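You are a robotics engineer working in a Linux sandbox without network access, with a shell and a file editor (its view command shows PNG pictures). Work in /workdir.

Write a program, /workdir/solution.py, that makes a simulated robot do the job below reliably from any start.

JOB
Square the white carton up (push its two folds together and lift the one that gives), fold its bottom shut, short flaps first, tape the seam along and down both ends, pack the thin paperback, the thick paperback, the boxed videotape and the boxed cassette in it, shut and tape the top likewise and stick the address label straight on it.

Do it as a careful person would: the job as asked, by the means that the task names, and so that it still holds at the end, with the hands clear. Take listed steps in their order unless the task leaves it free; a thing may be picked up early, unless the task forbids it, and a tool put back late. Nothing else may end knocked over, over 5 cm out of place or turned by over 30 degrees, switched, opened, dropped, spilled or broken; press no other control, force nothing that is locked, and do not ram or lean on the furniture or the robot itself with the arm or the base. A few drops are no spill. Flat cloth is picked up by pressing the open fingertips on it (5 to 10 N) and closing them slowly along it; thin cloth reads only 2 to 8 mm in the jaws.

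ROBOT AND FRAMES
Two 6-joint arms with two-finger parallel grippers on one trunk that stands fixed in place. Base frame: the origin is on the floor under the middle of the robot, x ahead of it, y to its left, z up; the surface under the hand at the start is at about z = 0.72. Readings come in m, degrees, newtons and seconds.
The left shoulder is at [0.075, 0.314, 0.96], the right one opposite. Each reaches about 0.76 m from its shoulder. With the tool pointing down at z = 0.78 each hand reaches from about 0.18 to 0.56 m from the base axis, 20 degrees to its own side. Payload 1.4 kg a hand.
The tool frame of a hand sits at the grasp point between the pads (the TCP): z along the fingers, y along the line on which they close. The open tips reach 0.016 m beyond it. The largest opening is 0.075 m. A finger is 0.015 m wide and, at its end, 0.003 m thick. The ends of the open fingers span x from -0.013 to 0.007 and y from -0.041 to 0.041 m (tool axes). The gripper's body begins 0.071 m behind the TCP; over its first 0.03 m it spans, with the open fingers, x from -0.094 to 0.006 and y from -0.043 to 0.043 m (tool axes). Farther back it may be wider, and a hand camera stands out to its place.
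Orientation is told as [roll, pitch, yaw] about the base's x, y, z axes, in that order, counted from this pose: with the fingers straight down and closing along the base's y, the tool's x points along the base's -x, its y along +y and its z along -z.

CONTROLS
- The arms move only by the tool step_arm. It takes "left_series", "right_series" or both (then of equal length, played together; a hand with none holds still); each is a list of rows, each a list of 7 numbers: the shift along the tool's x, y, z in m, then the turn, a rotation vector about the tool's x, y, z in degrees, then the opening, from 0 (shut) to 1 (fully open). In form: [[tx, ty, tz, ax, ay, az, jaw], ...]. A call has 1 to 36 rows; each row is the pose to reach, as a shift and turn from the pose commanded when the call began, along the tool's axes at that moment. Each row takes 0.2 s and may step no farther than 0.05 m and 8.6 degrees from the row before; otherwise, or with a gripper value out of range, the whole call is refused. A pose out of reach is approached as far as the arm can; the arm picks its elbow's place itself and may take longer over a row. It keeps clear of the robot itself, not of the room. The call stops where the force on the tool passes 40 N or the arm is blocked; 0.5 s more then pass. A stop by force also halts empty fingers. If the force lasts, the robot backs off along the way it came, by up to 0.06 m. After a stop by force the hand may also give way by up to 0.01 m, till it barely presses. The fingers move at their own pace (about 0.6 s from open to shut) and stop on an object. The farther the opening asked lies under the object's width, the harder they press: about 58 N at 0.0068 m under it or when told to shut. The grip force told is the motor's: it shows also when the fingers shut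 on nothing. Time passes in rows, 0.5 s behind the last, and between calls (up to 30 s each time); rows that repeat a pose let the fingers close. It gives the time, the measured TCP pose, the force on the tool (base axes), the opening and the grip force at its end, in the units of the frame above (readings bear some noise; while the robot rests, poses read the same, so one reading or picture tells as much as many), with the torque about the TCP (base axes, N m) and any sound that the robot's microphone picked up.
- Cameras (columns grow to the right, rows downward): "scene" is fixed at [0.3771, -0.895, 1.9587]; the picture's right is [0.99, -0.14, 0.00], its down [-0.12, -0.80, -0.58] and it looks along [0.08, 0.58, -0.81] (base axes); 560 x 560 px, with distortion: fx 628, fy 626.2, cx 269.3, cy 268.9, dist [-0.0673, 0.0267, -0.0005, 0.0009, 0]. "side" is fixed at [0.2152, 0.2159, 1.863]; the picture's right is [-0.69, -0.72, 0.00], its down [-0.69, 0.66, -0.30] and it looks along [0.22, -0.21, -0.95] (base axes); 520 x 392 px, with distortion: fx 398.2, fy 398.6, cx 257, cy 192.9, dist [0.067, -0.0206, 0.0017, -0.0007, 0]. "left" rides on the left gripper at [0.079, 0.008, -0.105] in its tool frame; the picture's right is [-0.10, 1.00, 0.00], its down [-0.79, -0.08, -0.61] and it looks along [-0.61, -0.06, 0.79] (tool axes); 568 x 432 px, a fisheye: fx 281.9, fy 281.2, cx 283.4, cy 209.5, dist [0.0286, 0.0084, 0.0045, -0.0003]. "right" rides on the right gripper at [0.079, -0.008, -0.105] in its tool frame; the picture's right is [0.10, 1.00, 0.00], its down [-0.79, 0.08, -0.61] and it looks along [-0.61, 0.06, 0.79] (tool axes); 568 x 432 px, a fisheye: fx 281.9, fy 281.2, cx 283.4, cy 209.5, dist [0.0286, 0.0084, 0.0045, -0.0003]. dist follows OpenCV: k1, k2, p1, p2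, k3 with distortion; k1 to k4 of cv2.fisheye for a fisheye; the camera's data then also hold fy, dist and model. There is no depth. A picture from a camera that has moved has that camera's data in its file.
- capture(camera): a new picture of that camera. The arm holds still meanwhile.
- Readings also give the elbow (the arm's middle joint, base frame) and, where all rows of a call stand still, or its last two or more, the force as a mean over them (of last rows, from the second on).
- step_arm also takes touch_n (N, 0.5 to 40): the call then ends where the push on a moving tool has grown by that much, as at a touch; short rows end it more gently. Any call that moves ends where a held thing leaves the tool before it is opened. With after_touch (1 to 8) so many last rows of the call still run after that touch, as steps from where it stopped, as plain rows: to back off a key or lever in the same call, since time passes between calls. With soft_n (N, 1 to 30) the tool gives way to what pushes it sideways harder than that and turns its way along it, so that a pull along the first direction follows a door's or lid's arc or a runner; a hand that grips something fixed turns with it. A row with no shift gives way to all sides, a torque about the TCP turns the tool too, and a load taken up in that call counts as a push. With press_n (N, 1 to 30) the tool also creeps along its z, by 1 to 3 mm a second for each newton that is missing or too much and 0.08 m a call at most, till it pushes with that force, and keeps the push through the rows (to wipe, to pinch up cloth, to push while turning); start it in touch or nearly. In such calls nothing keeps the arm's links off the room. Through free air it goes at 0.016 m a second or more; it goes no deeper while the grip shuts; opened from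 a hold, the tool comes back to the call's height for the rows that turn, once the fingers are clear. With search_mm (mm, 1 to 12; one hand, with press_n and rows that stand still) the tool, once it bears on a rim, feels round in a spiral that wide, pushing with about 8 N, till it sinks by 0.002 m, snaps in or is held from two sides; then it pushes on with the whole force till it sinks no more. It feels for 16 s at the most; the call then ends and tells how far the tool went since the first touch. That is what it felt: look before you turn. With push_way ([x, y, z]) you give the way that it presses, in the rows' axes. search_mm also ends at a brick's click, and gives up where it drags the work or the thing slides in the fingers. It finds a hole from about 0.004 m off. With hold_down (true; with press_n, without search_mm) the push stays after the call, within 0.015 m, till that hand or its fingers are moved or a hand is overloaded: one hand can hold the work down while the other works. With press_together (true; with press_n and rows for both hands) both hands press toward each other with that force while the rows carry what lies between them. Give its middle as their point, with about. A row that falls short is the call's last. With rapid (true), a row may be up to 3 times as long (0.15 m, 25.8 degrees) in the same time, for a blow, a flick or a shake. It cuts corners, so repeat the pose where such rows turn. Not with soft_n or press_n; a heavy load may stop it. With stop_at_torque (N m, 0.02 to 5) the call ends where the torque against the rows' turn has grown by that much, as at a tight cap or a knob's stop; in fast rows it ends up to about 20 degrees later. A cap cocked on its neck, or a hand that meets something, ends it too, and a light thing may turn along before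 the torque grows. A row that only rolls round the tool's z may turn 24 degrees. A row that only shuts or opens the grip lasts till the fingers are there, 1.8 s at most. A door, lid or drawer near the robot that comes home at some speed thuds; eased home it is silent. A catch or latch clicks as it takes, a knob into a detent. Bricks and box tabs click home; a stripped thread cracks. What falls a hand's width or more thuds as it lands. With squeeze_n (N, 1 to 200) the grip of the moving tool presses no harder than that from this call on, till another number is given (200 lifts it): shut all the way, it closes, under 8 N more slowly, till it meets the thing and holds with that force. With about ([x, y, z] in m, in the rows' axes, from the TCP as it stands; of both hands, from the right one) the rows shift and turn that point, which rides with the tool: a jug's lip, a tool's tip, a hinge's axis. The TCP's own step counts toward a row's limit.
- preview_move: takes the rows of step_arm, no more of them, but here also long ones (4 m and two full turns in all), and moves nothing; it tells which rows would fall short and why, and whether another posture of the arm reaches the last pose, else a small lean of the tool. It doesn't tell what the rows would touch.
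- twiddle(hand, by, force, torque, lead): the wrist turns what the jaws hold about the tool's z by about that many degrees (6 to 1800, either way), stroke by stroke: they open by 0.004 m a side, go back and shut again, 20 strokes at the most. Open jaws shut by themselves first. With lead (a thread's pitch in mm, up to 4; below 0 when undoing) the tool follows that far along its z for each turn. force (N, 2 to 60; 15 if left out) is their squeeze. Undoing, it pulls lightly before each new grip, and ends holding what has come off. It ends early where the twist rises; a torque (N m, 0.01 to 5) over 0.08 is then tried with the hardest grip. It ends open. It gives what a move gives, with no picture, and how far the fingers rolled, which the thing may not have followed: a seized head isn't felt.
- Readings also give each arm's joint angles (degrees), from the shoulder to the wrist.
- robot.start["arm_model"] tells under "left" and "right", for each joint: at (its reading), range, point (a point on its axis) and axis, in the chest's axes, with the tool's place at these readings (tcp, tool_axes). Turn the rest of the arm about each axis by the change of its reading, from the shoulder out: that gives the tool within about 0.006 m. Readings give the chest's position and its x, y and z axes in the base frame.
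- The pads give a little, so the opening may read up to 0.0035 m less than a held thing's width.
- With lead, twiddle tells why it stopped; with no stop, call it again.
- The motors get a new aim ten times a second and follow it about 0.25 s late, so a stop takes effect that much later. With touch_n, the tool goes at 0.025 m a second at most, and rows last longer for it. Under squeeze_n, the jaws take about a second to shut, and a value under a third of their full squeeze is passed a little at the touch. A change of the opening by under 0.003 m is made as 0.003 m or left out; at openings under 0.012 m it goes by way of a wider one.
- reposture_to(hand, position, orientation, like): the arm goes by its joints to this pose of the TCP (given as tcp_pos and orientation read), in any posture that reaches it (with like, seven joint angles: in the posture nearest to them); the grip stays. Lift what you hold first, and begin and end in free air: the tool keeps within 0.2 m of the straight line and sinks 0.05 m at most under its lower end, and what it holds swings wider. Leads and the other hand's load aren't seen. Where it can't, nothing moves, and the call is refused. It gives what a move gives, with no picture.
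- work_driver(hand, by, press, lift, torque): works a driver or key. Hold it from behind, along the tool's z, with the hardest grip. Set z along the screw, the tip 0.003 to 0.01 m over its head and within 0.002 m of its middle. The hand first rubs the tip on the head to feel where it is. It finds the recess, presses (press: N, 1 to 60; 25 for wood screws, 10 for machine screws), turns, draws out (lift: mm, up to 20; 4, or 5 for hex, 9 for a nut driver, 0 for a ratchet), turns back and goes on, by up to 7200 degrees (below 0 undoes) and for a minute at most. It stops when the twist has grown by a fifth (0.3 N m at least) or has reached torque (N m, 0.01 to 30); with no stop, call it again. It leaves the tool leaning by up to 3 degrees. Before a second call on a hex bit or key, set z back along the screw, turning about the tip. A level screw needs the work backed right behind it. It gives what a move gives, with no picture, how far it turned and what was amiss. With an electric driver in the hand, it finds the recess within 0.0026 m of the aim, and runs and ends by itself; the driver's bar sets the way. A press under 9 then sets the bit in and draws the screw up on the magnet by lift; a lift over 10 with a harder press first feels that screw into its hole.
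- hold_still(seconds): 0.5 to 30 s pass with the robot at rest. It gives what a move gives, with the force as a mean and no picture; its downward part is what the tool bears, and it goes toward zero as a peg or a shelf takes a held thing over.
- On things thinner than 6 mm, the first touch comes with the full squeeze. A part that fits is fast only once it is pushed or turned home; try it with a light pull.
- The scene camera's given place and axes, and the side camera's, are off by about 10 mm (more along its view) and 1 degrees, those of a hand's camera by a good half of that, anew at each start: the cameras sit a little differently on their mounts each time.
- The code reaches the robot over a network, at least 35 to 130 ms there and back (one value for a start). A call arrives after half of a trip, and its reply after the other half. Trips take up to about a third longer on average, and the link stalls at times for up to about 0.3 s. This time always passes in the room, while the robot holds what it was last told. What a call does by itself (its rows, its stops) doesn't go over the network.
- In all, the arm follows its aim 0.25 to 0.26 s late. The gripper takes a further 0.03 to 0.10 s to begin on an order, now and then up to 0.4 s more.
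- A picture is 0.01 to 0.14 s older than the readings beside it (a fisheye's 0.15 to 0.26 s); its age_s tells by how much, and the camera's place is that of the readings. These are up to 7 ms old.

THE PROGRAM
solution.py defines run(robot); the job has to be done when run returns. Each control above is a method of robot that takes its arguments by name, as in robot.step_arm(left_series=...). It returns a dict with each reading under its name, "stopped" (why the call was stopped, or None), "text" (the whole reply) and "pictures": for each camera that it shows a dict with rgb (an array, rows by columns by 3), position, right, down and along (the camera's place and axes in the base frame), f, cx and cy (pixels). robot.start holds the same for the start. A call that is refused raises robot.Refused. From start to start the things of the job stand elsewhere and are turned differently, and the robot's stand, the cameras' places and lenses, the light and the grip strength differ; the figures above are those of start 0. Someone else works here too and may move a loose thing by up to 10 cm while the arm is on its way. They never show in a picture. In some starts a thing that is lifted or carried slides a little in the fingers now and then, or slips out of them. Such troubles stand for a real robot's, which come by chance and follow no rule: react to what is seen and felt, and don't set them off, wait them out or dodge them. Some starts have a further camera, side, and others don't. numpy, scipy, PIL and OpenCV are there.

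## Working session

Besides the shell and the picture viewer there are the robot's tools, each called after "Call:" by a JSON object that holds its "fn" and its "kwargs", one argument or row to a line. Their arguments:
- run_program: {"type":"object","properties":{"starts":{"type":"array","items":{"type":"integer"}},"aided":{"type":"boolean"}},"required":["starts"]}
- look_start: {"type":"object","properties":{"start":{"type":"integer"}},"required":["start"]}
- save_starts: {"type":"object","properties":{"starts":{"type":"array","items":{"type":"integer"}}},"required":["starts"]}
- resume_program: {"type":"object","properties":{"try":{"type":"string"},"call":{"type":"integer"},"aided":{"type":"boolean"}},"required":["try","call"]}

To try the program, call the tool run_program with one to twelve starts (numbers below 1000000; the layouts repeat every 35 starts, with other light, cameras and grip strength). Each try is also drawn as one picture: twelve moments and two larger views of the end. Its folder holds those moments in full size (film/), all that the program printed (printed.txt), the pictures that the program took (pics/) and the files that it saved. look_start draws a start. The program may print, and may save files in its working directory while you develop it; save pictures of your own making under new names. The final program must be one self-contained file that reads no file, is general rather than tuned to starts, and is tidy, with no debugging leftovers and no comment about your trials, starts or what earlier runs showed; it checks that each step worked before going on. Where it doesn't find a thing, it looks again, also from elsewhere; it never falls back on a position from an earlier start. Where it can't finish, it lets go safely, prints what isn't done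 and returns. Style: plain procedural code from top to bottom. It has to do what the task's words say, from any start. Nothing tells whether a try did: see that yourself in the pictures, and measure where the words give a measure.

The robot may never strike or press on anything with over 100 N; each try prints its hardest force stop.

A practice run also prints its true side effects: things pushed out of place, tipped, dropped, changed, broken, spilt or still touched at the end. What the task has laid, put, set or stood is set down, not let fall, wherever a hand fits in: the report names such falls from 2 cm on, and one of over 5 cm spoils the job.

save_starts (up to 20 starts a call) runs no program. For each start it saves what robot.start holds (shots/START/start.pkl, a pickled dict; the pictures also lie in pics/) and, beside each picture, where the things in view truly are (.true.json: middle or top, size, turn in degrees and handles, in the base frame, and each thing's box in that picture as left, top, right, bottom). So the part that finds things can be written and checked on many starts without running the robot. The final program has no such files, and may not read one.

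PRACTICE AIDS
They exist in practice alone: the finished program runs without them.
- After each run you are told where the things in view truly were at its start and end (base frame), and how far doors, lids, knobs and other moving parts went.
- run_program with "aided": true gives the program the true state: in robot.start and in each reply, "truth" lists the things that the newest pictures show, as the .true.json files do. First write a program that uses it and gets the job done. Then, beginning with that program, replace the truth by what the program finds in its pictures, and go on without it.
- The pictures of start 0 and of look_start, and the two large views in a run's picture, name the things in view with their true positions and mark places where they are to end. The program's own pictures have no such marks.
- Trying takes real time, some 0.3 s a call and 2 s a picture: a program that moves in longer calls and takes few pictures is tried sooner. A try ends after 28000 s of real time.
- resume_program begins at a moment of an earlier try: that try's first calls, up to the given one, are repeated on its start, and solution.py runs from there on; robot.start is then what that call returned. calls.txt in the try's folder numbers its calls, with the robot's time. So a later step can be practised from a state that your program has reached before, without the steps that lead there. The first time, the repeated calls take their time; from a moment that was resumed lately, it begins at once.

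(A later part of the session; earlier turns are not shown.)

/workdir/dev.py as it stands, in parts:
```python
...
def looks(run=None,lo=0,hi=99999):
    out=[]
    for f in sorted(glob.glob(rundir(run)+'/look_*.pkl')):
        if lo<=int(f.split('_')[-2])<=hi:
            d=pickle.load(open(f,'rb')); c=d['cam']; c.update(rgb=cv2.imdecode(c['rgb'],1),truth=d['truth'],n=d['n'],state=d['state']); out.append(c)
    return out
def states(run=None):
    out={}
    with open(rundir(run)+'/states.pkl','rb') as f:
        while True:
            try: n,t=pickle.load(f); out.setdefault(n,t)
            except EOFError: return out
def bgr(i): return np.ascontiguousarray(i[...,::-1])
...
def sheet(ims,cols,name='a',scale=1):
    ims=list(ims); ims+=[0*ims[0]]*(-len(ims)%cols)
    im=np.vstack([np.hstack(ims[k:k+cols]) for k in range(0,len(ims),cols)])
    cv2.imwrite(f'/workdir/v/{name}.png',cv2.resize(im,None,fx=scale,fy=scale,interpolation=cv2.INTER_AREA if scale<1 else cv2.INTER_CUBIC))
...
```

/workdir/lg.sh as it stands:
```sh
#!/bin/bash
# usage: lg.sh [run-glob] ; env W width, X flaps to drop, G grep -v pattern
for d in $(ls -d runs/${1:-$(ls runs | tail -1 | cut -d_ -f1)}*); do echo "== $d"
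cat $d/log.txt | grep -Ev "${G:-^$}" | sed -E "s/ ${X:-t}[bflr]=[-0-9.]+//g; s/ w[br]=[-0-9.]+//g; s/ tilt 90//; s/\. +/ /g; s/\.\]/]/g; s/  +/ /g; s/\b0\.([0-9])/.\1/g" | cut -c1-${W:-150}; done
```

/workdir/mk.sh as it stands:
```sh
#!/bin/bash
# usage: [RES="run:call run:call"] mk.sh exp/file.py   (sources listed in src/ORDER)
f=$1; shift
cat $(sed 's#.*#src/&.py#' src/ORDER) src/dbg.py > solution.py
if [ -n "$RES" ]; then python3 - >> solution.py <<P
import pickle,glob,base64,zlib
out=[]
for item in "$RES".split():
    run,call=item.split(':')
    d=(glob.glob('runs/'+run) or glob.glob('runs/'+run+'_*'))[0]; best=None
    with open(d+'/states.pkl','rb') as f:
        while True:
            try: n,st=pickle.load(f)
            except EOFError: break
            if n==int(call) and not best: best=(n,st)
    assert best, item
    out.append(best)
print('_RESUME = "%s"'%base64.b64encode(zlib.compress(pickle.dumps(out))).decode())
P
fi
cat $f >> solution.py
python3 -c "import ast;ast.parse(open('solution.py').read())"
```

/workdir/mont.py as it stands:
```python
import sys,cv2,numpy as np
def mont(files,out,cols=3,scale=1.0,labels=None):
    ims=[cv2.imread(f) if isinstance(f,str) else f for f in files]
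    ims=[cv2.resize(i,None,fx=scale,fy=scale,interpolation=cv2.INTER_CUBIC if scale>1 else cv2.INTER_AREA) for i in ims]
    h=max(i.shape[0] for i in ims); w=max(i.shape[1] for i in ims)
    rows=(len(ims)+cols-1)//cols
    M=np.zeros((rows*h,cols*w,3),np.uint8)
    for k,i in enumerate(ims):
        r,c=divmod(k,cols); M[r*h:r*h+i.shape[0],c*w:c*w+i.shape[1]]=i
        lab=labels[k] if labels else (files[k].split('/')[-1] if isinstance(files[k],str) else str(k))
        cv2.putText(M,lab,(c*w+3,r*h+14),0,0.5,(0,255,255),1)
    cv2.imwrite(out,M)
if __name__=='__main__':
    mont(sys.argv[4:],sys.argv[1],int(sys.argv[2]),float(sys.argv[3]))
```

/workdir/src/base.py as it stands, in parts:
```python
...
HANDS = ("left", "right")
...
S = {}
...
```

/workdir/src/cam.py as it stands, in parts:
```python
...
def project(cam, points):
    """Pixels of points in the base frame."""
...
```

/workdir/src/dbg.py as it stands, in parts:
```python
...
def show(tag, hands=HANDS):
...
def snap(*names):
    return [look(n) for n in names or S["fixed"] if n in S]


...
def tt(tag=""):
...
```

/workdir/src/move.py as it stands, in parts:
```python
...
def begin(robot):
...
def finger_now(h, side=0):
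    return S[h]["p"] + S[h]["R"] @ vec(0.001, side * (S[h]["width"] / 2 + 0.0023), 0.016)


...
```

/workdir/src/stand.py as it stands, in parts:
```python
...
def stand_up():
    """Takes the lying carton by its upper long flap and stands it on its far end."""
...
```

```bash
cd /workdir && W=190 G="^   L |~~|^       | R |see gun" ./lg.sh 091_start2 | head -30;  W=190 ./lg.sh 091_start2 | grep -A8 "mark held call" | head -30; cat dev.py
```

```text
== runs/091_start2
 find flat carton [.39 .023] -89.5 .3
 find board [ .408 -.326] .0 .14
 find gun [ .312 -.276] 3.5 .09
 find label [ .344 -.394] .2 .69
 find rack [.38 .393] -177.5 .49
#### mark found call 29 t 38.6
 room -.0189 [.39 .023 .72 ] -89.5
 slid to [.4072 .0481 .72 ] -113.7241
 find flat carton [.413 .046] -111.5 .13
 room .0099 [.4132 .0461 .72 ] -111.4741
#### mark placed call 46 t 76.6
 T 40 t=96.3: C[.427, .079, .722] yaw -111.0 tilt 0; bb=0 bl=0 br=0 wl=44.7
 span .3481
 fit [ .385 -.0078 .7955] -114.0309 91.4652 .8843
 T after t=126.1: C[.386, -.014, .722] yaw -114.0 tilt 0; bb=0 bl=-0 br=0 wl=91.7
#### mark square call 73 t 126.1
 stand [ .0226 52.1376 32.5134] .02 [ .44 -.0268 .858 ] 130.0462 .0172
 width .0031
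 [stood] t=153.1 n=93 at [368 -87 798] az -64.7 sh 87 fl [ 1 -9 -0 -3] seen .78 | err [-8 -5 4] 2.2 tilt 2 | b-7 f1 l-1 l87 r0
 AGAIN stood the carton is not stood up
 stand [ .03 40 28 ] .025 [ .44 -.0268 .858 ] 130.0462 -.0014
 width .0033
 [stood] t=187.9 n=117 at [453 -18 857] az 133.5 sh 86 fl [ 1 -4 -0 -4] seen .66 | err [ 5 -3 -2] 5.4 | b-12 f1 l-1 l88 r0
#### mark stood call 117 t 187.9
 flap 0 .0026
#### mark near bottom flap call 132 t 206.4
 [creased 0] t=210.4 n=138 at [457 -12 854] az 134.4 sh 84 fl [21 3 0 -3] seen .69 | err [ 5 -4 -4] 5.3 | b-12 f1 l24 l87 r0
 flap 2 .0029
 [creased 2] t=225.3 n=149 at [459 -13 855] az 134.6 sh 84 fl [20 1 23 -4] seen .77 | err [ 6 -2 -6] 3.5 tilt 89 | b-12 f1 l24 l86 r22
#### mark held call 252 t 392.5
 find gun [ .442 -.263] -62.9 .31
 room at gun .0114
 !! call 262 step_arm stopped in row 3 (right hand): the force on the tool passed its limit at 49 N (the readings are from after the stop); the commanded pose is now the me
 find gun [ .473 -.282] -63.1 .32
 room at gun .0015
 find gun [ .473 -.282] -63.1 .36
 room at gun .0015
 G taken n 280 handle [ 464 -298 757] -62.0 21 w .0218 grip [40 0 -4] true [29 0 -6] rot [-.1 4.7 2.6] err [ -9 -14 -1] q [ 4 35 127 -5 93 -113]
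--
#### mark held call 630 t 905.1
 find gun [ .43 -.269] -65.4 .3
 room at gun .0073
 G taken n 641 handle [ 431 -273 757] -65.0 0 w .0218 grip [39 0 -5] true [34 4 -5] rot [-0 0 2.5] err [0 1 1] q [ 7 40 109 32 92 -108]
 see gun [ 1.6 -.1 -3.1] .6966 .0218
 G lifted n 643 handle [ 429 -272 858] -65.0 1 w .0218 grip [41 0 -5] true [38 3 -6] rot [-.1 3.1 2.3] err [-0 -2 0] q [ 7 27 102 51 91 -108]
 see gun [ .4 .2 -.6] .5468 .0218
 see gun [-0 .1 .1] .5605 .0218
 R 649 [-145 -55 -64 0 0] is [-143 3 -52] [-151 11 -45] beta -66 trim [-2 -2 -2] carton [-14 -5 5] -51.0
import pickle,glob,sys,json,time
for _n in open('/workdir/src/ORDER').read().split(): exec(compile(open(f'/workdir/src/{_n}.py').read(),f'/workdir/src/{_n}.py','exec'))
np.set_printoptions(precision=4, suppress=True, linewidth=200)
sys.path.insert(0,'/workdir')
from mont import mont
def start(s): return pickle.load(open(f'/workdir/shots/{s}/start.pkl','rb'))
def rundir(run=None):
    if not run: return sorted(glob.glob('/workdir/runs/*'))[-1]
    return (glob.glob('/workdir/runs/'+run) or glob.glob('/workdir/runs/'+run+'_*'))[0]
def looks(run=None,lo=0,hi=99999):
    out=[]
    for f in sorted(glob.glob(rundir(run)+'/look_*.pkl')):
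        if lo<=int(f.split('_')[-2])<=hi:
            d=pickle.load(open(f,'rb')); c=d['cam']; c.update(rgb=cv2.imdecode(c['rgb'],1),truth=d['truth'],n=d['n'],state=d['state']); out.append(c)
    return out
def states(run=None):
    out={}
    with open(rundir(run)+'/states.pkl','rb') as f:
        while True:
            try: n,t=pickle.load(f); out.setdefault(n,t)
            except EOFError: return out
def bgr(i): return np.ascontiguousarray(i[...,::-1])
def true_things(s):
    out={}
    for f in sorted(glob.glob(f'/workdir/shots/{s}/pics/*.true.json')):
        for t in json.load(open(f))['things']: out[t['name']]=t
    return out
def sheet(ims,cols,name='a',scale=1):
    ims=list(ims); ims+=[0*ims[0]]*(-len(ims)%cols)
    im=np.vstack([np.hstack(ims[k:k+cols]) for k in range(0,len(ims),cols)])
    cv2.imwrite(f'/workdir/v/{name}.png',cv2.resize(im,None,fx=scale,fy=scale,interpolation=cv2.INTER_AREA if scale<1 else cv2.INTER_CUBIC))
load_arms(start(9))
for _h in HANDS: S[_h].update(load=[],weight=None)
def surveys(*runs):
    DS=pickle.load(open('/workdir/old/survey060.pkl','rb')) if not runs else {}
    for d in sorted(sum([glob.glob(f'/workdir/runs/{r}_*/survey.pkl') for r in runs or ['*']],[])):
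        run=d.split('/')[-2]; s=int(run.split('start')[1])
        if s in DS: continue
        C=looks(run)[:18]
        for c,(a,R) in zip(C,pickle.load(open(d,'rb'))): c['at'],c['R']=a,R
        DS[s]=C
    for C in DS.values():
        for c in C: c.setdefault('name',c.get('hand'))
    return DS
LAYOUTS=pickle.load(open('/workdir/old/layouts.pkl','rb'))
def draw(cam,c,kind=None):
    im=bgr(cam['rgb']).copy() if kind is None else cv2.cvtColor(np.uint8(card_paint(cam)*255),cv2.COLOR_GRAY2BGR)
    im[cam['hidden']>0]//=2
    w,n=outline(cam,c); px=project(cam,rims(c).reshape(-1,3))
    for p in px[w]: cv2.circle(im,(int(p[0]*16),int(p[1]*16)),16,(0,0,255),-1,shift=4)
    return im

def setup(s):
    """room from the truth of a layout"""
    S.clear(); load_arms(start(s)); T=LAYOUTS[s]
    S["room"]={"table": [box((0.6, 0, TABLE - 0.05), (0.75, 2, 0.1))], "trunk": [box((-0.04, 0, 0.66), (0.4, 0.9, 0.4))]}
    flat=lambda p: vec(p[0],p[1],TABLE)
    l=T['address label']; lab=(flat(l['centre']),(l['yaw']+180)%180-90); put('label',lab)
    put('board',(beside(lab,0.065,0.068),lab[1])); put('gun',(beside(S['board'],-0.094,0.053),lab[1]+2))
    a,b=vec(*T['thin paperback']['centre']),vec(*T['boxed cassette']['centre']); rack=(flat((a+b)/2),math.degrees(math.atan2(*(b-a)[1::-1]))-90); put('rack',rack)
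    for n,i in ITEMS.items(): put(n,(beside(rack,0,i['slot']),rack[1]))
    if 'white carton' in T:
        c=T['white carton']; put_carton(lying(vec(*c['centre'])+rot(EZ,c['yaw'])@vec(0.075,0,0),c['yaw'],2))
    else:
        w=T.get('white carton left wall') or T['white carton back wall']; ax=w['axis']; yaw=math.degrees(math.atan2(ax[1],ax[0]))+90
        put_carton(lying(vec(*w['centre'])+rot(EZ,yaw)@vec(0.11 if 'left' in w['name'] else -0.075,0,0),yaw,2))
    S['edge']=0.29
    for h in HANDS: S[h]['mount']=(vec(0.079,0,-0.105),np.eye(3)); S[h].update(load=[],weight=None)
def plan_view(extra=(),size=380):
    im=np.full((size*3//5,size,3),255,np.uint8); k=size/1.3
    pt=lambda p:(int((0.65-p[1])*k),int((0.9-p[0])*k))
    for col,boxes in [((150,150,150),obstacles('table','carton')),((0,160,0),S['room'].get('carton',[]))]+list(extra):
        for c,h,R in boxes:
            P=c+(np.array(list(np.ndindex(2,2,2)))*2-1)*h@R.T
            cv2.polylines(im,[cv2.convexHull(np.array([pt(p) for p in P]))],True,col,1)
    return im
```

View /workdir/runs/091_start2/film.png

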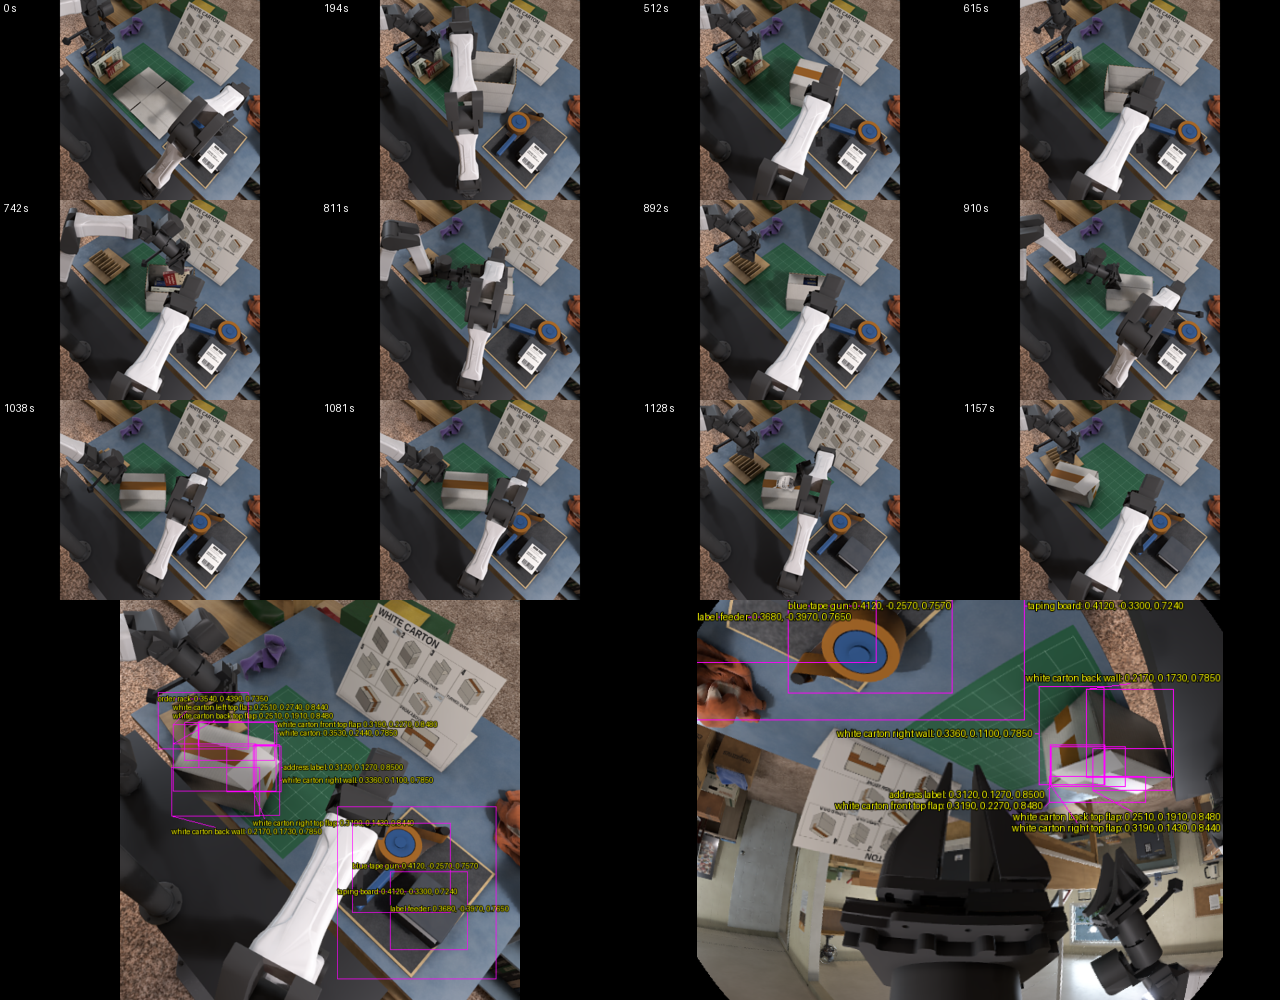

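```bash
cd /workdir && sed -n '716,740p' runs/091_start2/calls.txt | cut -c1-230; cat > /tmp/a.py <<'E'
exec(open('/workdir/dev.py').read())
st=states('091_start2')
for n in range(714,740):
    if n in st:
        s=st[n]
        print(n, s['last']['time'], *[f"{h[0]} p={s[h]['p']} q={np.round(s[h]['q'])} F={s[h]['force']}" for h in HANDS])
print(st[714]['left']['offset'],st[714]['right']['offset'],st[714]['left']['base'],st[714]['right']['base'])
E
python3 /tmp/a.py
```

```text
716 1028.7 s step_arm
717 1028.8 s capture
718 1028.8 s capture
719 1028.9 s capture
720 1029.0 s capture
721 1034.0 s step_arm
722 1038.2 s step_arm
723 1038.3 s capture
724 1038.3 s capture
725 1040.1 s step_arm
726 1040.9 s step_arm
727 1041.8 s step_arm
728 1044.8 s step_arm
729 1045.5 s reposture_to
730 1049.0 s step_arm
731 1049.7 s reposture_to
732 1049.8 s capture
733 1049.9 s capture
734 1050.0 s capture
735 1050.0 s capture
736 1055.9 s step_arm
737 1060.1 s step_arm
738 1060.2 s capture
739 1060.2 s capture
740 1062.0 s step_arm
714 1025.7 l p=[0.2999 0.1976 1.0029] q=[ 20. -19. 118.  52.  80. -17.] F=[ 0.  -1.1 -0.3] r p=[ 0.3273 -0.2699  0.8513] q=[  6.  17. 117.  47.  89.   5.] F=[ 0.  -0.4 -2.6]
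715 1026.5 l p=[0.2999 0.1976 1.0029] q=[ 20. -19. 118.  52.  80. -17.] F=[ 0.8 -1.4 -0.2] r p=[ 0.3282 -0.2698  0.8542] q=[  6.  17. 117.  48.  89.   5.] F=[-2.3 -0.4 -1.4]
716 1028.7 l p=[0.2999 0.1976 1.0029] q=[ 20. -19. 118.  52.  80. -17.] F=[ 1.2 -0.6 -0.5] r p=[ 0.3021 -0.2021  1.003 ] q=[ 19. -19. 118.  53.  80. -17.] F=[ 2.4 -0.3  0.8]
717 1028.7 l p=[0.2999 0.1976 1.0029] q=[ 20. -19. 118.  52.  80. -17.] F=[ 1.2 -0.6 -0.5] r p=[ 0.3021 -0.2021  1.003 ] q=[ 19. -19. 118.  53.  80. -17.] F=[ 2.4 -0.3  0.8]
718 1028.7 l p=[0.2999 0.1976 1.0029] q=[ 20. -19. 118.  52.  80. -17.] F=[ 1.2 -0.6 -0.5] r p=[ 0.3021 -0.2021  1.003 ] q=[ 19. -19. 118.  53.  80. -17.] F=[ 2.4 -0.3  0.8]
719 1028.7 l p=[0.2999 0.1976 1.0029] q=[ 20. -19. 118.  52.  80. -17.] F=[ 1.2 -0.6 -0.5] r p=[ 0.3021 -0.2021  1.003 ] q=[ 19. -19. 118.  53.  80. -17.] F=[ 2.4 -0.3  0.8]
720 1028.7 l p=[0.2999 0.1976 1.0029] q=[ 20. -19. 118.  52.  80. -17.] F=[ 1.2 -0.6 -0.5] r p=[ 0.3021 -0.2021  1.003 ] q=[ 19. -19. 118.  53.  80. -17.] F=[ 2.4 -0.3  0.8]
721 1034.0 l p=[0.2866 0.1602 0.8566] q=[ 37.  -9. 146.  14. 105.  27.] F=[-3.2  0.1  4.5] r p=[ 0.3005 -0.2019  1.0019] q=[ 19. -19. 118.  53.  80. -17.] F=[1.4 0.4 0.7]
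722 1038.2 l p=[0.2855 0.1595 0.8588] q=[ 37. -10. 146.  15. 105.  27.] F=[ 1.5 -1.5 -1. ] r p=[ 0.4587 -0.0507  0.7858] q=[ 20.  53.  82.  32.  45. -28.] F=[-6.1 -2.   2. ]
723 1038.2 l p=[0.2855 0.1595 0.8588] q=[ 37. -10. 146.  15. 105.  27.] F=[ 1.5 -1.5 -1. ] r p=[ 0.4587 -0.0507  0.7858] q=[ 20.  53.  82.  32.  45. -28.] F=[-6.1 -2.   2. ]
724 1038.2 l p=[0.2855 0.1595 0.8588] q=[ 37. -10. 146.  15. 105.  27.] F=[ 1.5 -1.5 -1. ] r p=[ 0.4587 -0.0507  0.7858] q=[ 20.  53.  82.  32.  45. -28.] F=[-6.1 -2.   2. ]
725 1040.1 l p=[0.2746 0.1572 0.832 ] q=[ 40. -11. 157.   0. 109.  40.] F=[ 0.1 -0.2  3.3] r p=[ 0.4527 -0.0416  0.7809] q=[ 21.  53.  84.  29.  44. -28.] F=[ 7.2  0.1 -3. ]
726 1040.9 l p=[0.2743 0.1575 0.8307] q=[ 40. -10. 157.  -0. 109.  41.] F=[-0.2  1.4  3.1] r p=[ 0.4497 -0.0384  0.7836] q=[ 22.  52.  85.  28.  44. -27.] F=[ 0.2 -0.5 -1.1]
727 1041.8 l p=[0.2741 0.1576 0.8304] q=[ 40. -10. 157.  -0. 109.  41.] F=[-1.2  1.2  2.7] r p=[ 0.4426 -0.0443  0.7855] q=[ 21.  49.  91.  23.  44. -24.] F=[ 6.3  1.9 -1.8]
728 1044.8 l p=[0.3026 0.2012 1.003 ] q=[ 20. -20. 119.  50.  81. -16.] F=[-0.4  0.  -2.7] r p=[ 0.4448 -0.0443  0.7859] q=[ 21.  49.  91.  22.  44. -23.] F=[ 4.4  1.6 -1.5]
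729 1045.5 l p=[0.3001 0.2002 1.0022] q=[ 20. -20. 119.  51.  81. -16.] F=[-1.3  1.  -1.2] r p=[ 0.4448 -0.0443  0.7859] q=[ 21.  49.  91.  22.  44. -23.] F=[ 3.9  1.7 -1.5]
730 1049.0 l p=[0.3011 0.2002 1.0032] q=[ 20. -20. 119.  51.  81. -16.] F=[-1.6  1.  -0.7] r p=[ 0.3033 -0.1945  1.0016] q=[ 20. -19. 119.  52.  79. -17.] F=[2.4 0.1 1.3]
731 1049.7 l p=[0.3011 0.2002 1.0032] q=[ 20. -20. 119.  51.  81. -16.] F=[-1.8  1.  -1.2] r p=[ 0.3023 -0.1978  1.0007] q=[ 20. -19. 119.  52.  79. -17.] F=[-1.1  0.3 -0.2]
732 1049.7 l p=[0.3011 0.2002 1.0032] q=[ 20. -20. 119.  51.  81. -16.] F=[-1.8  1.  -1.2] r p=[ 0.3023 -0.1978  1.0007] q=[ 20. -19. 119.  52.  79. -17.] F=[-1.1  0.3 -0.2]
733 1049.7 l p=[0.3011 0.2002 1.0032] q=[ 20. -20. 119.  51.  81. -16.] F=[-1.8  1.  -1.2] r p=[ 0.3023 -0.1978  1.0007] q=[ 20. -19. 119.  52.  79. -17.] F=[-1.1  0.3 -0.2]
734 1049.7 l p=[0.3011 0.2002 1.0032] q=[ 20. -20. 119.  51.  81. -16.] F=[-1.8  1.  -1.2] r p=[ 0.3023 -0.1978  1.0007] q=[ 20. -19. 119.  52.  79. -17.] F=[-1.1  0.3 -0.2]
735 1049.7 l p=[0.3011 0.2002 1.0032] q=[ 20. -20. 119.  51.  81. -16.] F=[-1.8  1.  -1.2] r p=[ 0.3023 -0.1978  1.0007] q=[ 20. -19. 119.  52.  79. -17.] F=[-1.1  0.3 -0.2]
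736 1055.9 l p=[0.2914 0.1623 0.8544] q=[ 35. -10. 148.  11. 104.  29.] F=[-3.2  0.3  5.3] r p=[ 0.3025 -0.1971  1.0011] q=[ 20. -19. 119.  52.  79. -17.] F=[-1.  -0.4 -0.6]
737 1060.1 l p=[0.2906 0.1617 0.8561] q=[ 35. -10. 148.  11. 104.  29.] F=[ 2.5 -0.8 -1.2] r p=[ 0.4728 -0.0495  0.784 ] q=[ 21.  67.  52.  59.  51. -27.] F=[-7.8 -2.5  0.8]
738 1060.1 l p=[0.2906 0.1617 0.8561] q=[ 35. -10. 148.  11. 104.  29.] F=[ 2.5 -0.8 -1.2] r p=[ 0.4728 -0.0495  0.784 ] q=[ 21.  67.  52.  59.  51. -27.] F=[-7.8 -2.5  0.8]
739 1060.1 l p=[0.2906 0.1617 0.8561] q=[ 35. -10. 148.  11. 104.  29.] F=[ 2.5 -0.8 -1.2] r p=[ 0.4728 -0.0495  0.784 ] q=[ 21.  67.  52.  59.  51. -27.] F=[-7.8 -2.5  0.8]
[ 0.545   0.2453 -0.005  -1.6057  1.6353  3.2938] [-0.4645  0.6195  0.3535 -0.333  -2.462   4.997 ] (array([-0.0018,  0.0032,  0.0013]), array([[ 1.    ,  0.    , -0.0024],
       [ 0.    ,  1.    ,  0.0008],
       [ 0.0024, -0.0008,  1.    ]])) (array([ 0.0223, -0.0064, -0.0034]), array([[ 0.9998,  0.    , -0.0206],
       [ 0.    ,  1.    ,  0.0027],
       [ 0.0206, -0.0027,  0.9998]]))
```

```bash
cd /workdir && W=170 ./lg.sh 091_start2 | grep -B16 "mark top taped" | cut -c1-170; cat > /tmp/a.py <<'E'
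exec(open('/workdir/dev.py').read())
for c in looks('091_start3',70,100):
    t=c['truth'].get('white carton')
    print(c['n'],c['name'],t and t['fresh'] and (t['centre'],t['yaw'],t['tilt']))
st=states('091_start3')
for n in range(76,92):
    s=st[n]; print(n,s['last']['time'],s['left']['p'],s['left']['width'],s['left']['force'])
E
python3 /tmp/a.py; ls runs/091_start3/film
```

```text
 R 675 [110 16 20 0 -4] is [117 5 5] [112 0 11] beta 19 trim [-5 -3 -4] carton [-13 -5 5] -51.0
 see gun [ .1 .7 -.2] .6263 .0218
 R 678 [140 -14 64 0 0] is [129 -1 -9] [121 -6 -6] beta 64 trim [ 3 -3 -8] carton [-13 -5 5] -51.0
 ~~ call 679 ['heard: rip']
 R 680 [126 -14 64 -4 0] is [125 -2 -15] [118 -5 -11] beta 64 trim [ 3 -1 -8] carton [-13 -5 5] -51.0
 ~~ call 681 ['heard: rip']
 R 682 [126 -35 64 -4 0] is [125 -3 -28] [120 -5 -28] beta 64 trim [ 3 1 -12] carton [-13 -5 5] -51.0
 ~~ call 683 ['heard: rip']
 R 684 [126 -55 64 -4 0] is [123 -2 -58] [119 -4 -56] beta 65 trim [ 3 2 -10] carton [-13 -5 5] -51.0
 ~~ call 685 ['heard: snap']
 R 686 [126 -55 28 -3 0] is [129 -12 -51] [125 -15 -49] beta 28 trim [ 3 10 -13] carton [-13 -5 5] -51.0
 see gun [ .3 1.3 -.4] .6294 .0218
 R 689 [-40 80 0 0 0] is [-41 9 69] [-45 12 77] beta 0 trim [ 4 2 -5] carton [-13 -5 5] -51.0
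 see gun [ .1 1.2 -.1] .6945 .0218
 ~~ call 695 ['heard: thud']
 [off] t=1005.1 n=700 at [360 66 782] az 134.8 sh 91 fl [90 86 90 87] seen .76 | err [14 9 -5] 1.7 | b90 f90 l90 l90 r90
#### mark top taped call 700 t 1005.1
70 side ([0.399, -0.196, 0.722], -102.0, 0)
71 left ([0.399, -0.196, 0.722], -102.0, 0)
72 right ([0.399, -0.196, 0.722], -102.0, 0)
75 scene ([0.399, -0.196, 0.722], -102.0, 0)
76 side ([0.399, -0.196, 0.722], -102.0, 0)
77 left ([0.399, -0.196, 0.722], -102.0, 0)
78 right ([0.399, -0.196, 0.722], -102.0, 0)
80 scene ([0.399, -0.196, 0.722], -102.0, 0)
81 side ([0.399, -0.196, 0.722], -102.0, 0)
82 right ([0.399, -0.196, 0.722], -102.0, 0)
92 scene ([0.512, -0.018, 0.863], -51.0, 90)
93 side ([0.512, -0.018, 0.863], -51.0, 90)
94 left ([0.512, -0.018, 0.863], -51.0, 90)
95 right ([0.512, -0.018, 0.863], -51.0, 90)
98 scene ([0.512, -0.018, 0.863], -51.0, 90)
99 side ([0.512, -0.018, 0.863], -51.0, 90)
100 left ([0.512, -0.018, 0.863], -51.0, 90)
76 129.7 [0.2972 0.1996 0.9982] 0.006 [2.5 0.  1.3]
77 129.7 [0.2972 0.1996 0.9982] 0.006 [2.5 0.  1.3]
78 129.7 [0.2972 0.1996 0.9982] 0.006 [2.5 0.  1.3]
79 134.9 [ 0.2421 -0.0819  0.9092] 0.0745 [-0.4 -0.1  2.4]
80 134.9 [ 0.2421 -0.0819  0.9092] 0.0745 [-0.4 -0.1  2.4]
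81 134.9 [ 0.2421 -0.0819  0.9092] 0.0745 [-0.4 -0.1  2.4]
82 134.9 [ 0.2421 -0.0819  0.9092] 0.0745 [-0.4 -0.1  2.4]
83 137.2 [ 0.2865 -0.1422  0.884 ] 0.0745 [-1.6  4.2  3.4]
84 139.3 [ 0.2959 -0.1489  0.9073] 0.0085 [-0.3 -2.7  0. ]
85 140.5 [ 0.2966 -0.1498  0.9106] 0.0031 [ 0.7 -3.3 -0.3]
86 145.8 [0.5213 0.0343 1.0052] 0.0037 [ 5.   2.  12.3]
87 148.2 [0.4523 0.0777 1.0259] 0.0301 [ 0.7 -0.7  0.6]
88 150.8 [0.2944 0.2006 0.9988] 0.0301 [ 3.5 -0.1  1.4]
89 151.6 [0.2958 0.1998 0.9989] 0.0301 [-0.2 -0.8  0.7]
90 152.4 [0.2958 0.1998 0.9989] 0.0301 [-0.4 -0.4  0.4]
91 153.2 [0.2958 0.1998 0.9989] 0.0301 [-0.4 -0.5 -0.1]
00_0s.png
01_25s.png
02_66s.png
03_81s.png
04_101s.png
05_128s.png
06_157s.png
07_180s.png
08_205s.png
09_231s.png
10_260s.png
11_301s.png
```

```bash
cd /workdir && cat > /tmp/a.py <<'E'
exec(open('/workdir/dev.py').read())
L=looks('091_start2',684,702)
for c in L:
    t=c['truth'].get('white carton'); g=c['truth'].get('blue tape gun')
    print(c['n'],c['name'],t and t['fresh'] and (t['centre'],t['yaw'],t['tilt']), g and g['fresh'] and (g['centre'],g['yaw'],g['tilt']))
st=states('091_start2')
for n in range(686,700):
    s=st[n]; print(n,s['last']['time'],*[f"{h[0]} p={s[h]['p']} F={s[h]['force']} w={s[h]['width']}" for h in HANDS])
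sheet([cv2.resize(bgr(c['rgb']),(520,392)) for c in L if c['name'] in('side','right')][:6],3,scale=0.9)
E
rm -f v/a.png; python3 /tmp/a.py
```

```text
684 side ([0.513, 0.013, 0.785], -51.0, 90) ([0.308, 0.148, 0.896], -52.0, 89)
686 side ([0.513, 0.013, 0.785], -51.0, 90) ([0.362, 0.089, 0.946], -49.0, 91)
688 right ([0.513, 0.013, 0.785], -51.0, 90) ([0.506, -0.11, 1.061], -145.0, 89)
689 side ([0.513, 0.013, 0.785], -51.0, 90) ([0.506, -0.109, 1.061], -146.0, 89)
692 right ([0.504, 0.034, 0.812], -49.0, 90) ([0.505, -0.338, 0.835], -63.0, 4)
697 scene ([0.417, 0.117, 0.785], -45.0, 90) False
698 side ([0.417, 0.117, 0.785], -45.0, 90) False
699 left ([0.417, 0.117, 0.785], -45.0, 90) ([0.499, -0.34, 0.757], -66.0, 0)
700 right ([0.417, 0.117, 0.785], -45.0, 90) ([0.499, -0.34, 0.757], -66.0, 0)
702 scene ([0.417, 0.117, 0.785], -45.0, 90) ([0.499, -0.34, 0.757], -66.0, 0)
686 978.9 l p=[0.4414 0.0871 0.8577] F=[ 0.1  2.8 15.7] w=0.0 r p=[0.3398 0.1235 0.9816] F=[-2.8  9.1 -4.4] w=0.0218
687 984.2 l p=[0.4394 0.0863 0.8572] F=[ 1.9  4.  13.9] w=0.0 r p=[ 0.4994 -0.0916  1.1068] F=[-5.5 -2.2 -7.3] w=0.0218
688 984.2 l p=[0.4394 0.0863 0.8572] F=[ 1.9  4.  13.9] w=0.0 r p=[ 0.4994 -0.0916  1.1068] F=[-5.5 -2.2 -7.3] w=0.0218
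689 984.2 l p=[0.4394 0.0863 0.8572] F=[ 1.9  4.  13.9] w=0.0 r p=[ 0.4994 -0.0916  1.1068] F=[-5.5 -2.2 -7.3] w=0.0218
690 985.8 l p=[0.45   0.0921 0.9068] F=[ 1.4 -1.1 -8.1] w=0.0 r p=[ 0.4997 -0.0905  1.1059] F=[-5.5 -0.9 -6. ] w=0.0218
691 992.6 l p=[0.447  0.0936 0.9052] F=[ 1.3 -1.5 -9.2] w=0.0 r p=[ 0.4665 -0.296   0.8257] F=[-6.  -0.5 -3.6] w=0.0218
692 992.6 l p=[0.447  0.0936 0.9052] F=[ 1.3 -1.5 -9.2] w=0.0 r p=[ 0.4665 -0.296   0.8257] F=[-6.  -0.5 -3.6] w=0.0218
693 995.5 l p=[0.447  0.0936 0.9052] F=[ 2.1 -0.7 -7.3] w=0.0 r p=[ 0.4602 -0.2951  0.7543] F=[ 0.1  0.  -1.9] w=0.0218
694 998.1 l p=[0.4471 0.0936 0.9061] F=[ 1.4 -0.7 -6.6] w=0.0 r p=[ 0.4644 -0.2936  0.8468] F=[ 0.   0.4 -2.1] w=0.0449
695 1000.7 l p=[0.3023 0.1939 1.0046] F=[ 1.4 -0.9  0.8] w=0.0 r p=[ 0.4605 -0.2942  0.8464] F=[-0.4 -1.  -2.1] w=0.0449
696 1005.1 l p=[0.3002 0.1971 1.0038] F=[ 1.9 -1.1  1.5] w=0.0 r p=[ 0.3037 -0.202   1.0016] F=[ 3.5 -0.2  1.9] w=0.0449
697 1005.1 l p=[0.3002 0.1971 1.0038] F=[ 1.9 -1.1  1.5] w=0.0 r p=[ 0.3037 -0.202   1.0016] F=[ 3.5 -0.2  1.9] w=0.0449
698 1005.1 l p=[0.3002 0.1971 1.0038] F=[ 1.9 -1.1  1.5] w=0.0 r p=[ 0.3037 -0.202   1.0016] F=[ 3.5 -0.2  1.9] w=0.0449
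699 1005.1 l p=[0.3002 0.1971 1.0038] F=[ 1.9 -1.1  1.5] w=0.0 r p=[ 0.3037 -0.202   1.0016] F=[ 3.5 -0.2  1.9] w=0.0449
```

View /workdir/v/a.png

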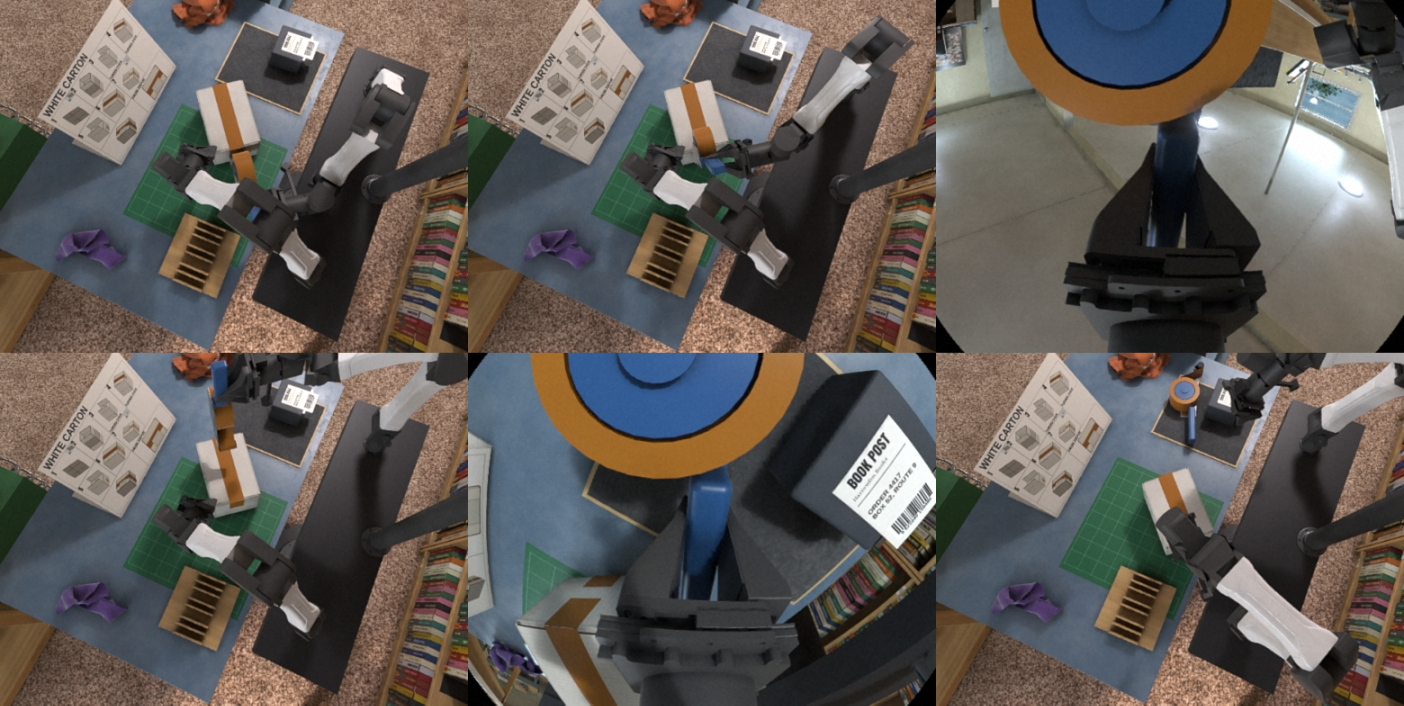

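```bash
cd /workdir && W=170 ./lg.sh 091_start2 | grep -A6 "side hold" | tail -7 | cut -c1-170; cat > /tmp/a.py <<'E'
exec(open('/workdir/dev.py').read())
L=looks('091_start2',668,692)
ims=[]
for c in L:
    if c['n'] in (670,671,675,678,680,686,689):
        s=c['state']; S.update({h:s[h] for h in HANDS})
        u,v=project(c,finger_now('left')).astype(int)
        im=cv2.copyMakeBorder(bgr(c['rgb']),50,50,50,50,0)[v:v+100,u:u+100]
        im=cv2.resize(im,None,fx=3.4,fy=3.4,interpolation=cv2.INTER_CUBIC); cv2.circle(im,(170,170),3,(0,0,255),-1); cv2.putText(im,f"{c['n']} {c['name']}",(5,20),0,0.6,(0,255,255),2)
        ims.append(im)
sheet(ims,4)
E
rm -f v/a.png; python3 /tmp/a.py
```

```text
 side hold [ .0863 153.6782 56.4804 -78.0118] .0158
 [hold] t=959.8 n=671 at [452 -32 781] az 129.3 sh 90 fl [90 90 90 86] seen .98 | err [13 5 -5] 2.2 | b90 f90 l90 l90 r90
 l tip [ 88 -60 4] err [-15 11 37] rerr [ 6 8 -2] F [ 5 2 14] w .0
#### mark hold call 671 t 959.8
 ~~ call 672 ['heard: rip']
 R 673 [60 16 12 0 -4] is [68 3 11] [62 1 18] beta 11 trim [-1 0 -4] carton [-13 -5 5] -51.0
 ~~ call 674 ['heard: rip']
```

View /workdir/v/a.png

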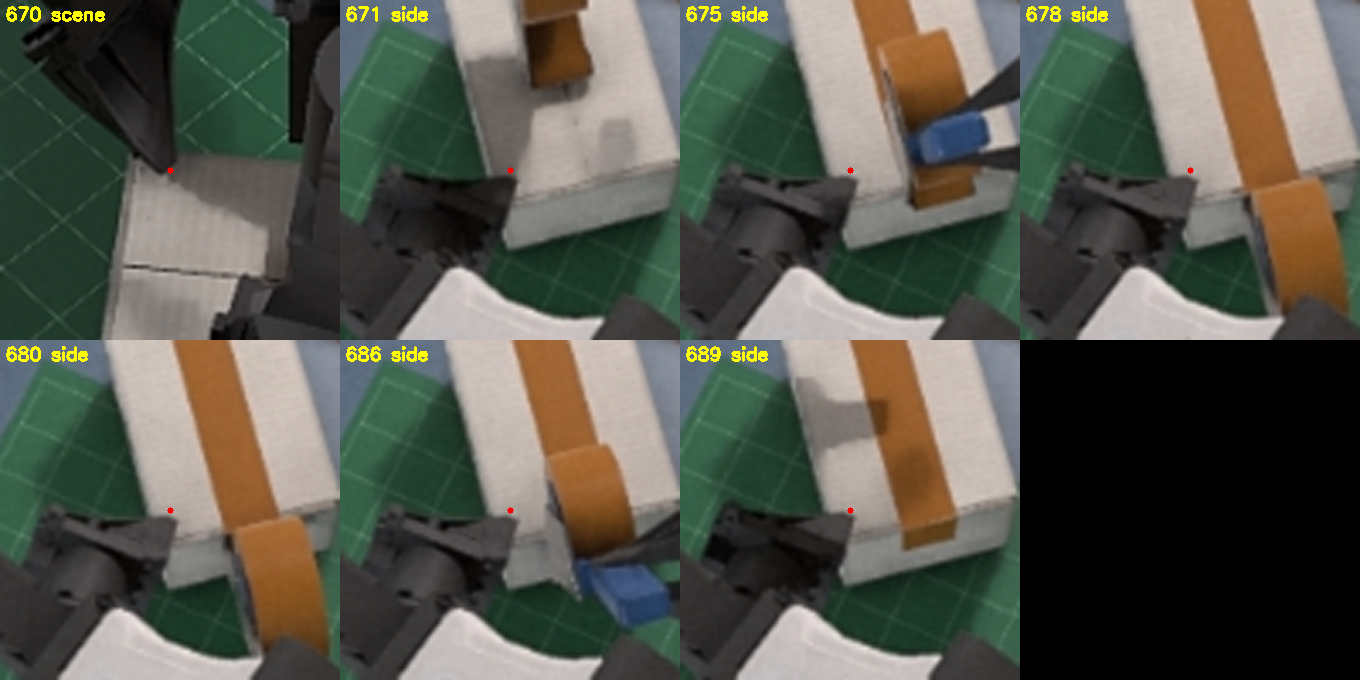

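```bash
cd /workdir && for s in 4 5; do W=150 G="^   L " ./lg.sh 091_start$s | grep -E "==|!!|AGAIN|stand|stood\]|thud|side hold|  A |inside|locate ag|carry|label"; done
```

```text
== runs/091_start4
 find label [ .394 -.469] -3.0 .33
 stand [ .026 32.9429 32.3362] .0215 [ .44 -.03 .858] 130.0 .088
 !! call 68 step_arm stopped in row 3 (left hand): the held thing left the tool; the commanded pose is now the measured one
 [stood] t=127.9 n=79 at [452 -22 857] az 130.8 sh 87 fl [ 1 4 -1 1] seen .76 | err [-1 -2 -2] -.2 | b2 f0 l-0 l86 r-0
 side hold [ .1423 159.5491 64.1531 -83.3864] .0026
 carry [ .44 -.03 130 36 40 0 36 40 0 ] .02
 carry [ .448 .016 86.284 36.663 78.689 .035 38.782 59.385 -.834] .0166
 stand [ .019 28.0466 28.1809] .0214 [ .44 -.03 .7865] 130.0 .0751
 [stood] t=480.5 n=311 at [447 -25 785] az 128.7 sh 90 fl [2 4 3 2] seen .80 | err [-3 -1 -0] -.3 | b90 l90
 inside [-13 -31 -68] 0 .7119
 inside [ -7 -55 -67] -2 .298
 inside [-23 -17 -70] 0 .2791
 inside [-45 60 -87] -4 .4516
 side hold [ .0712 153.634 59.7732 -54.1713] .0159
 carry [ .413 -.024 86.33 37.226 40.028 -.044 29.106 31.633 -.693] .0181
 find label [ .396 -.469] -3.2 .39
 label (array([ .396, -.469, .72 ]), -3.25)
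 [labelled] t=1026.1 n=702 at [429 85 786] az 75.0 sh 89 fl [90 90 90 89] seen .77 | err [-0 -1 1] .0 | b90 f90 l90 l90 r90
#### mark label call 702 t 1026.1
== runs/091_start5
 find label [ .342 -.412] .2 .57
 stand [ .0294 30.7302 34.8371] .0203 [ .44 -.03 .858] 130.0 .0136
 [stood] t=151.0 n=92 at [468 -44 858] az 134.7 sh 97 fl [-2 -2 1 2] seen .78 | err [-0 -2 -1] .6 | b-2 f0 l-0 l97 r-0
 carry [ .445 -.03 130.246 36.463 44.996 .424 36.299 51.961 -.259] .0185
 side hold [ .1301 159.5491 68.847 -90.4017] .0009
 carry [ .44 -.03 130 36 40 0 36 40 0 ] .02
 carry [ .452 0 85.134 37.071 78.86 -1.472 45.527 57.721 -1.561] .0159
 stand [ .0285 30.3631 28.1809] .0229 [ .44 -.03 .7865] 130.0 .0266
 !! call 329 step_arm stopped in row 3 (left hand): the held thing left the tool; the commanded pose is now the measured one
 [stood] t=537.6 n=340 at [439 -27 785] az 127.5 sh 91 fl [3 6 2 3] seen .86 | err [1 1 0] -.6 | l90
 inside [-17 -30 -68] 2 .3443
 inside [ 7 -27 -67] -8 .2732
 inside [-14 -11 -70] -2 .5446
 inside [-52 61 -87] 2 .4839
 side hold [ .0913 155.3127 56.4804 -75.6734] .0105
 carry [ .399 -.015 86.115 25.817 14.297 -6.534 33.282 34.334 1.941] .0088
 find label [ .338 -.41 ] .2 .65
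 label (array([ .338, -.41 , .72 ]), .25)
 [labelled] t=1058.7 n=721 at [406 59 784] az 83.5 sh 89 fl [90 96 90 99] seen .73 | err [ 2 3 -1] 1.4 | b90 f90 l90 l90 r90
#### mark label call 721 t 1058.7
```

```bash
cd /workdir && cat > exp/t1.py <<'E'

_go = go
def go(left=None, right=None, **o):
    if isinstance(left, list) and len(left) == 9 and o.get("rest") == 2:
        for w in left:
            r = _go(left=[w], step=0.02)
            snap("scene", "side"); tt("s"); show("s", ["left"])
        return r
    return _go(left, right, **o)

def run(robot):
    robot = begin(robot)
    stand_up()
E
RES="091_start3:72 091_start2:73" ./mk.sh exp/t1.py
```

```text
(no output)
```

Call:
{"fn": "resume_program", "kwargs": {
  "try": "091_start3",
  "call": 72,
  "aided": true
}}

```text
start 3: the program ran to its end; ended at 164 s after 48 calls; force stops 0; side effects: none; picture: runs/092_start3/film.png
truly, at the start (base frame, m): white carton middle [0.452, -0.087, 0.722], turned -86.0 degrees; thin paperback middle [0.428, 0.308, 0.782], turned -31.0 degrees; white carton inside top [0.395, -0.092, 0.798], turned -86.0 degrees; thick paperback middle [0.476, 0.28, 0.783], turned -31.0 degrees; boxed videotape middle [0.527, 0.249, 0.78], turned -31.0 degrees; boxed cassette middle [0.573, 0.223, 0.763], turned -31.0 degrees; address label middle [0.419, -0.56, 0.803], turned -85.0 degrees; white carton left bottom flap middle [0.352, -0.06, 0.728], turned to 0.0 degrees (shut 90.0, open 0.0); white carton front bottom flap middle [0.351, -0.095, 0.722], turned to 0.0 degrees (shut 90.0, open 0.0); white carton back bottom flap middle [0.362, -0.245, 0.731], turned to 0.0 degrees (shut 90.0, open 0.0); white carton left wall middle [0.449, -0.052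, 0.728], turned to 2.0 degrees (shut 90.0, open 0.0); white carton back wall middle [0.463, -0.237, 0.731], turned to 178.0 degrees (shut 90.0, open 0.0); white carton left top flap middle [0.546, -0.045, 0.728], turned to 0.0 degrees (shut 90.0, open 0.0); white carton front top flap middle [0.553, -0.08, 0.722], turned to 0.0 degrees (shut 90.0, open 0.0); white carton back top flap middle [0.564, -0.229, 0.731], turned to 0.0 degrees (shut 90.0, open 0.0); order rack middle [0.5, 0.265, 0.735], turned -31.0 degrees
truly, at the end (base frame, m): white carton middle [0.402, -0.08, 0.859], turned -49.0 degrees; thin paperback middle [0.428, 0.308, 0.782], turned -31.0 degrees; white carton inside top [0.46, -0.03, 0.916], turned -49.0 degrees; thick paperback middle [0.476, 0.28, 0.783], turned -31.0 degrees; boxed videotape middle [0.527, 0.249, 0.78], turned -31.0 degrees; boxed cassette middle [0.573, 0.223, 0.763], turned -31.0 degrees; address label middle [0.419, -0.56, 0.803], turned -85.0 degrees; white carton front bottom flap middle [0.402, -0.08, 0.96], turned to 0.1 degrees (shut 90.0, open 0.0); white carton left bottom flap middle [0.389, 0.052, 0.956], turned to -0.0 degrees (shut 90.0, open 0.0); white carton left wall middle [0.389, 0.052, 0.859], turned to 87.1 degrees (shut 90.0, open 0.0); white carton right bottom flap middle [0.535, -0.117, 0.956], turned to -0.0 degrees (shut 90.0, open 0.0); white carton right wall middle [0.536, -0.117, 0.859], turned to 87.1 degrees (shut 90.0, open 0.0); white carton left top flap middle [0.389, 0.052, 0.762], turned to -0.2 degrees (shut 90.0, open 0.0); white carton front top flap middle [0.403, -0.079, 0.758], turned to 1.5 degrees (shut 90.0, open 0.0); white carton back bottom flap middle [0.524, 0.016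, 0.96], turned to -2.3 degrees (shut 90.0, open 0.0); white carton back wall middle [0.523, 0.015, 0.859], turned to 92.9 degrees (shut 90.0, open 0.0)
truly, parts that move: white carton left bottom flap turns from 90 (shut) to 0 (open) degrees: 0 at the start, 0 to 0 on the way, -0 at the end; white carton front bottom flap turns from 90 (shut) to 0 (open) degrees: 0 at the start, 0 to 0.1 on the way, 0.1 at the end; white carton back bottom flap turns from 90 (shut) to 0 (open) degrees: 0 at the start, -15.3 to 2.1 on the way, -2.3 at the end; white carton left wall turns from 90 (shut) to 0 (open) degrees: 2 at the start, 2 to 135.1 on the way, 87.1 at the end; white carton back wall turns from 90 (shut) to 0 (open) degrees: 178 at the start, 45 to 178 on the way, 92.9 at the end; white carton left top flap turns from 90 (shut) to 0 (open) degrees: 0 at the start, -0.2 to 0 on the way, -0.2 at the end; white carton front top flap turns from 90 (shut) to 0 (open) degrees: 0 at the start, 0 to 1.5 on the way, 1.5 at the end; white carton back top flap turns from 90 (shut) to 0 (open) degrees: 0 at the start, 0 to 0 on the way, 0 at the end
```

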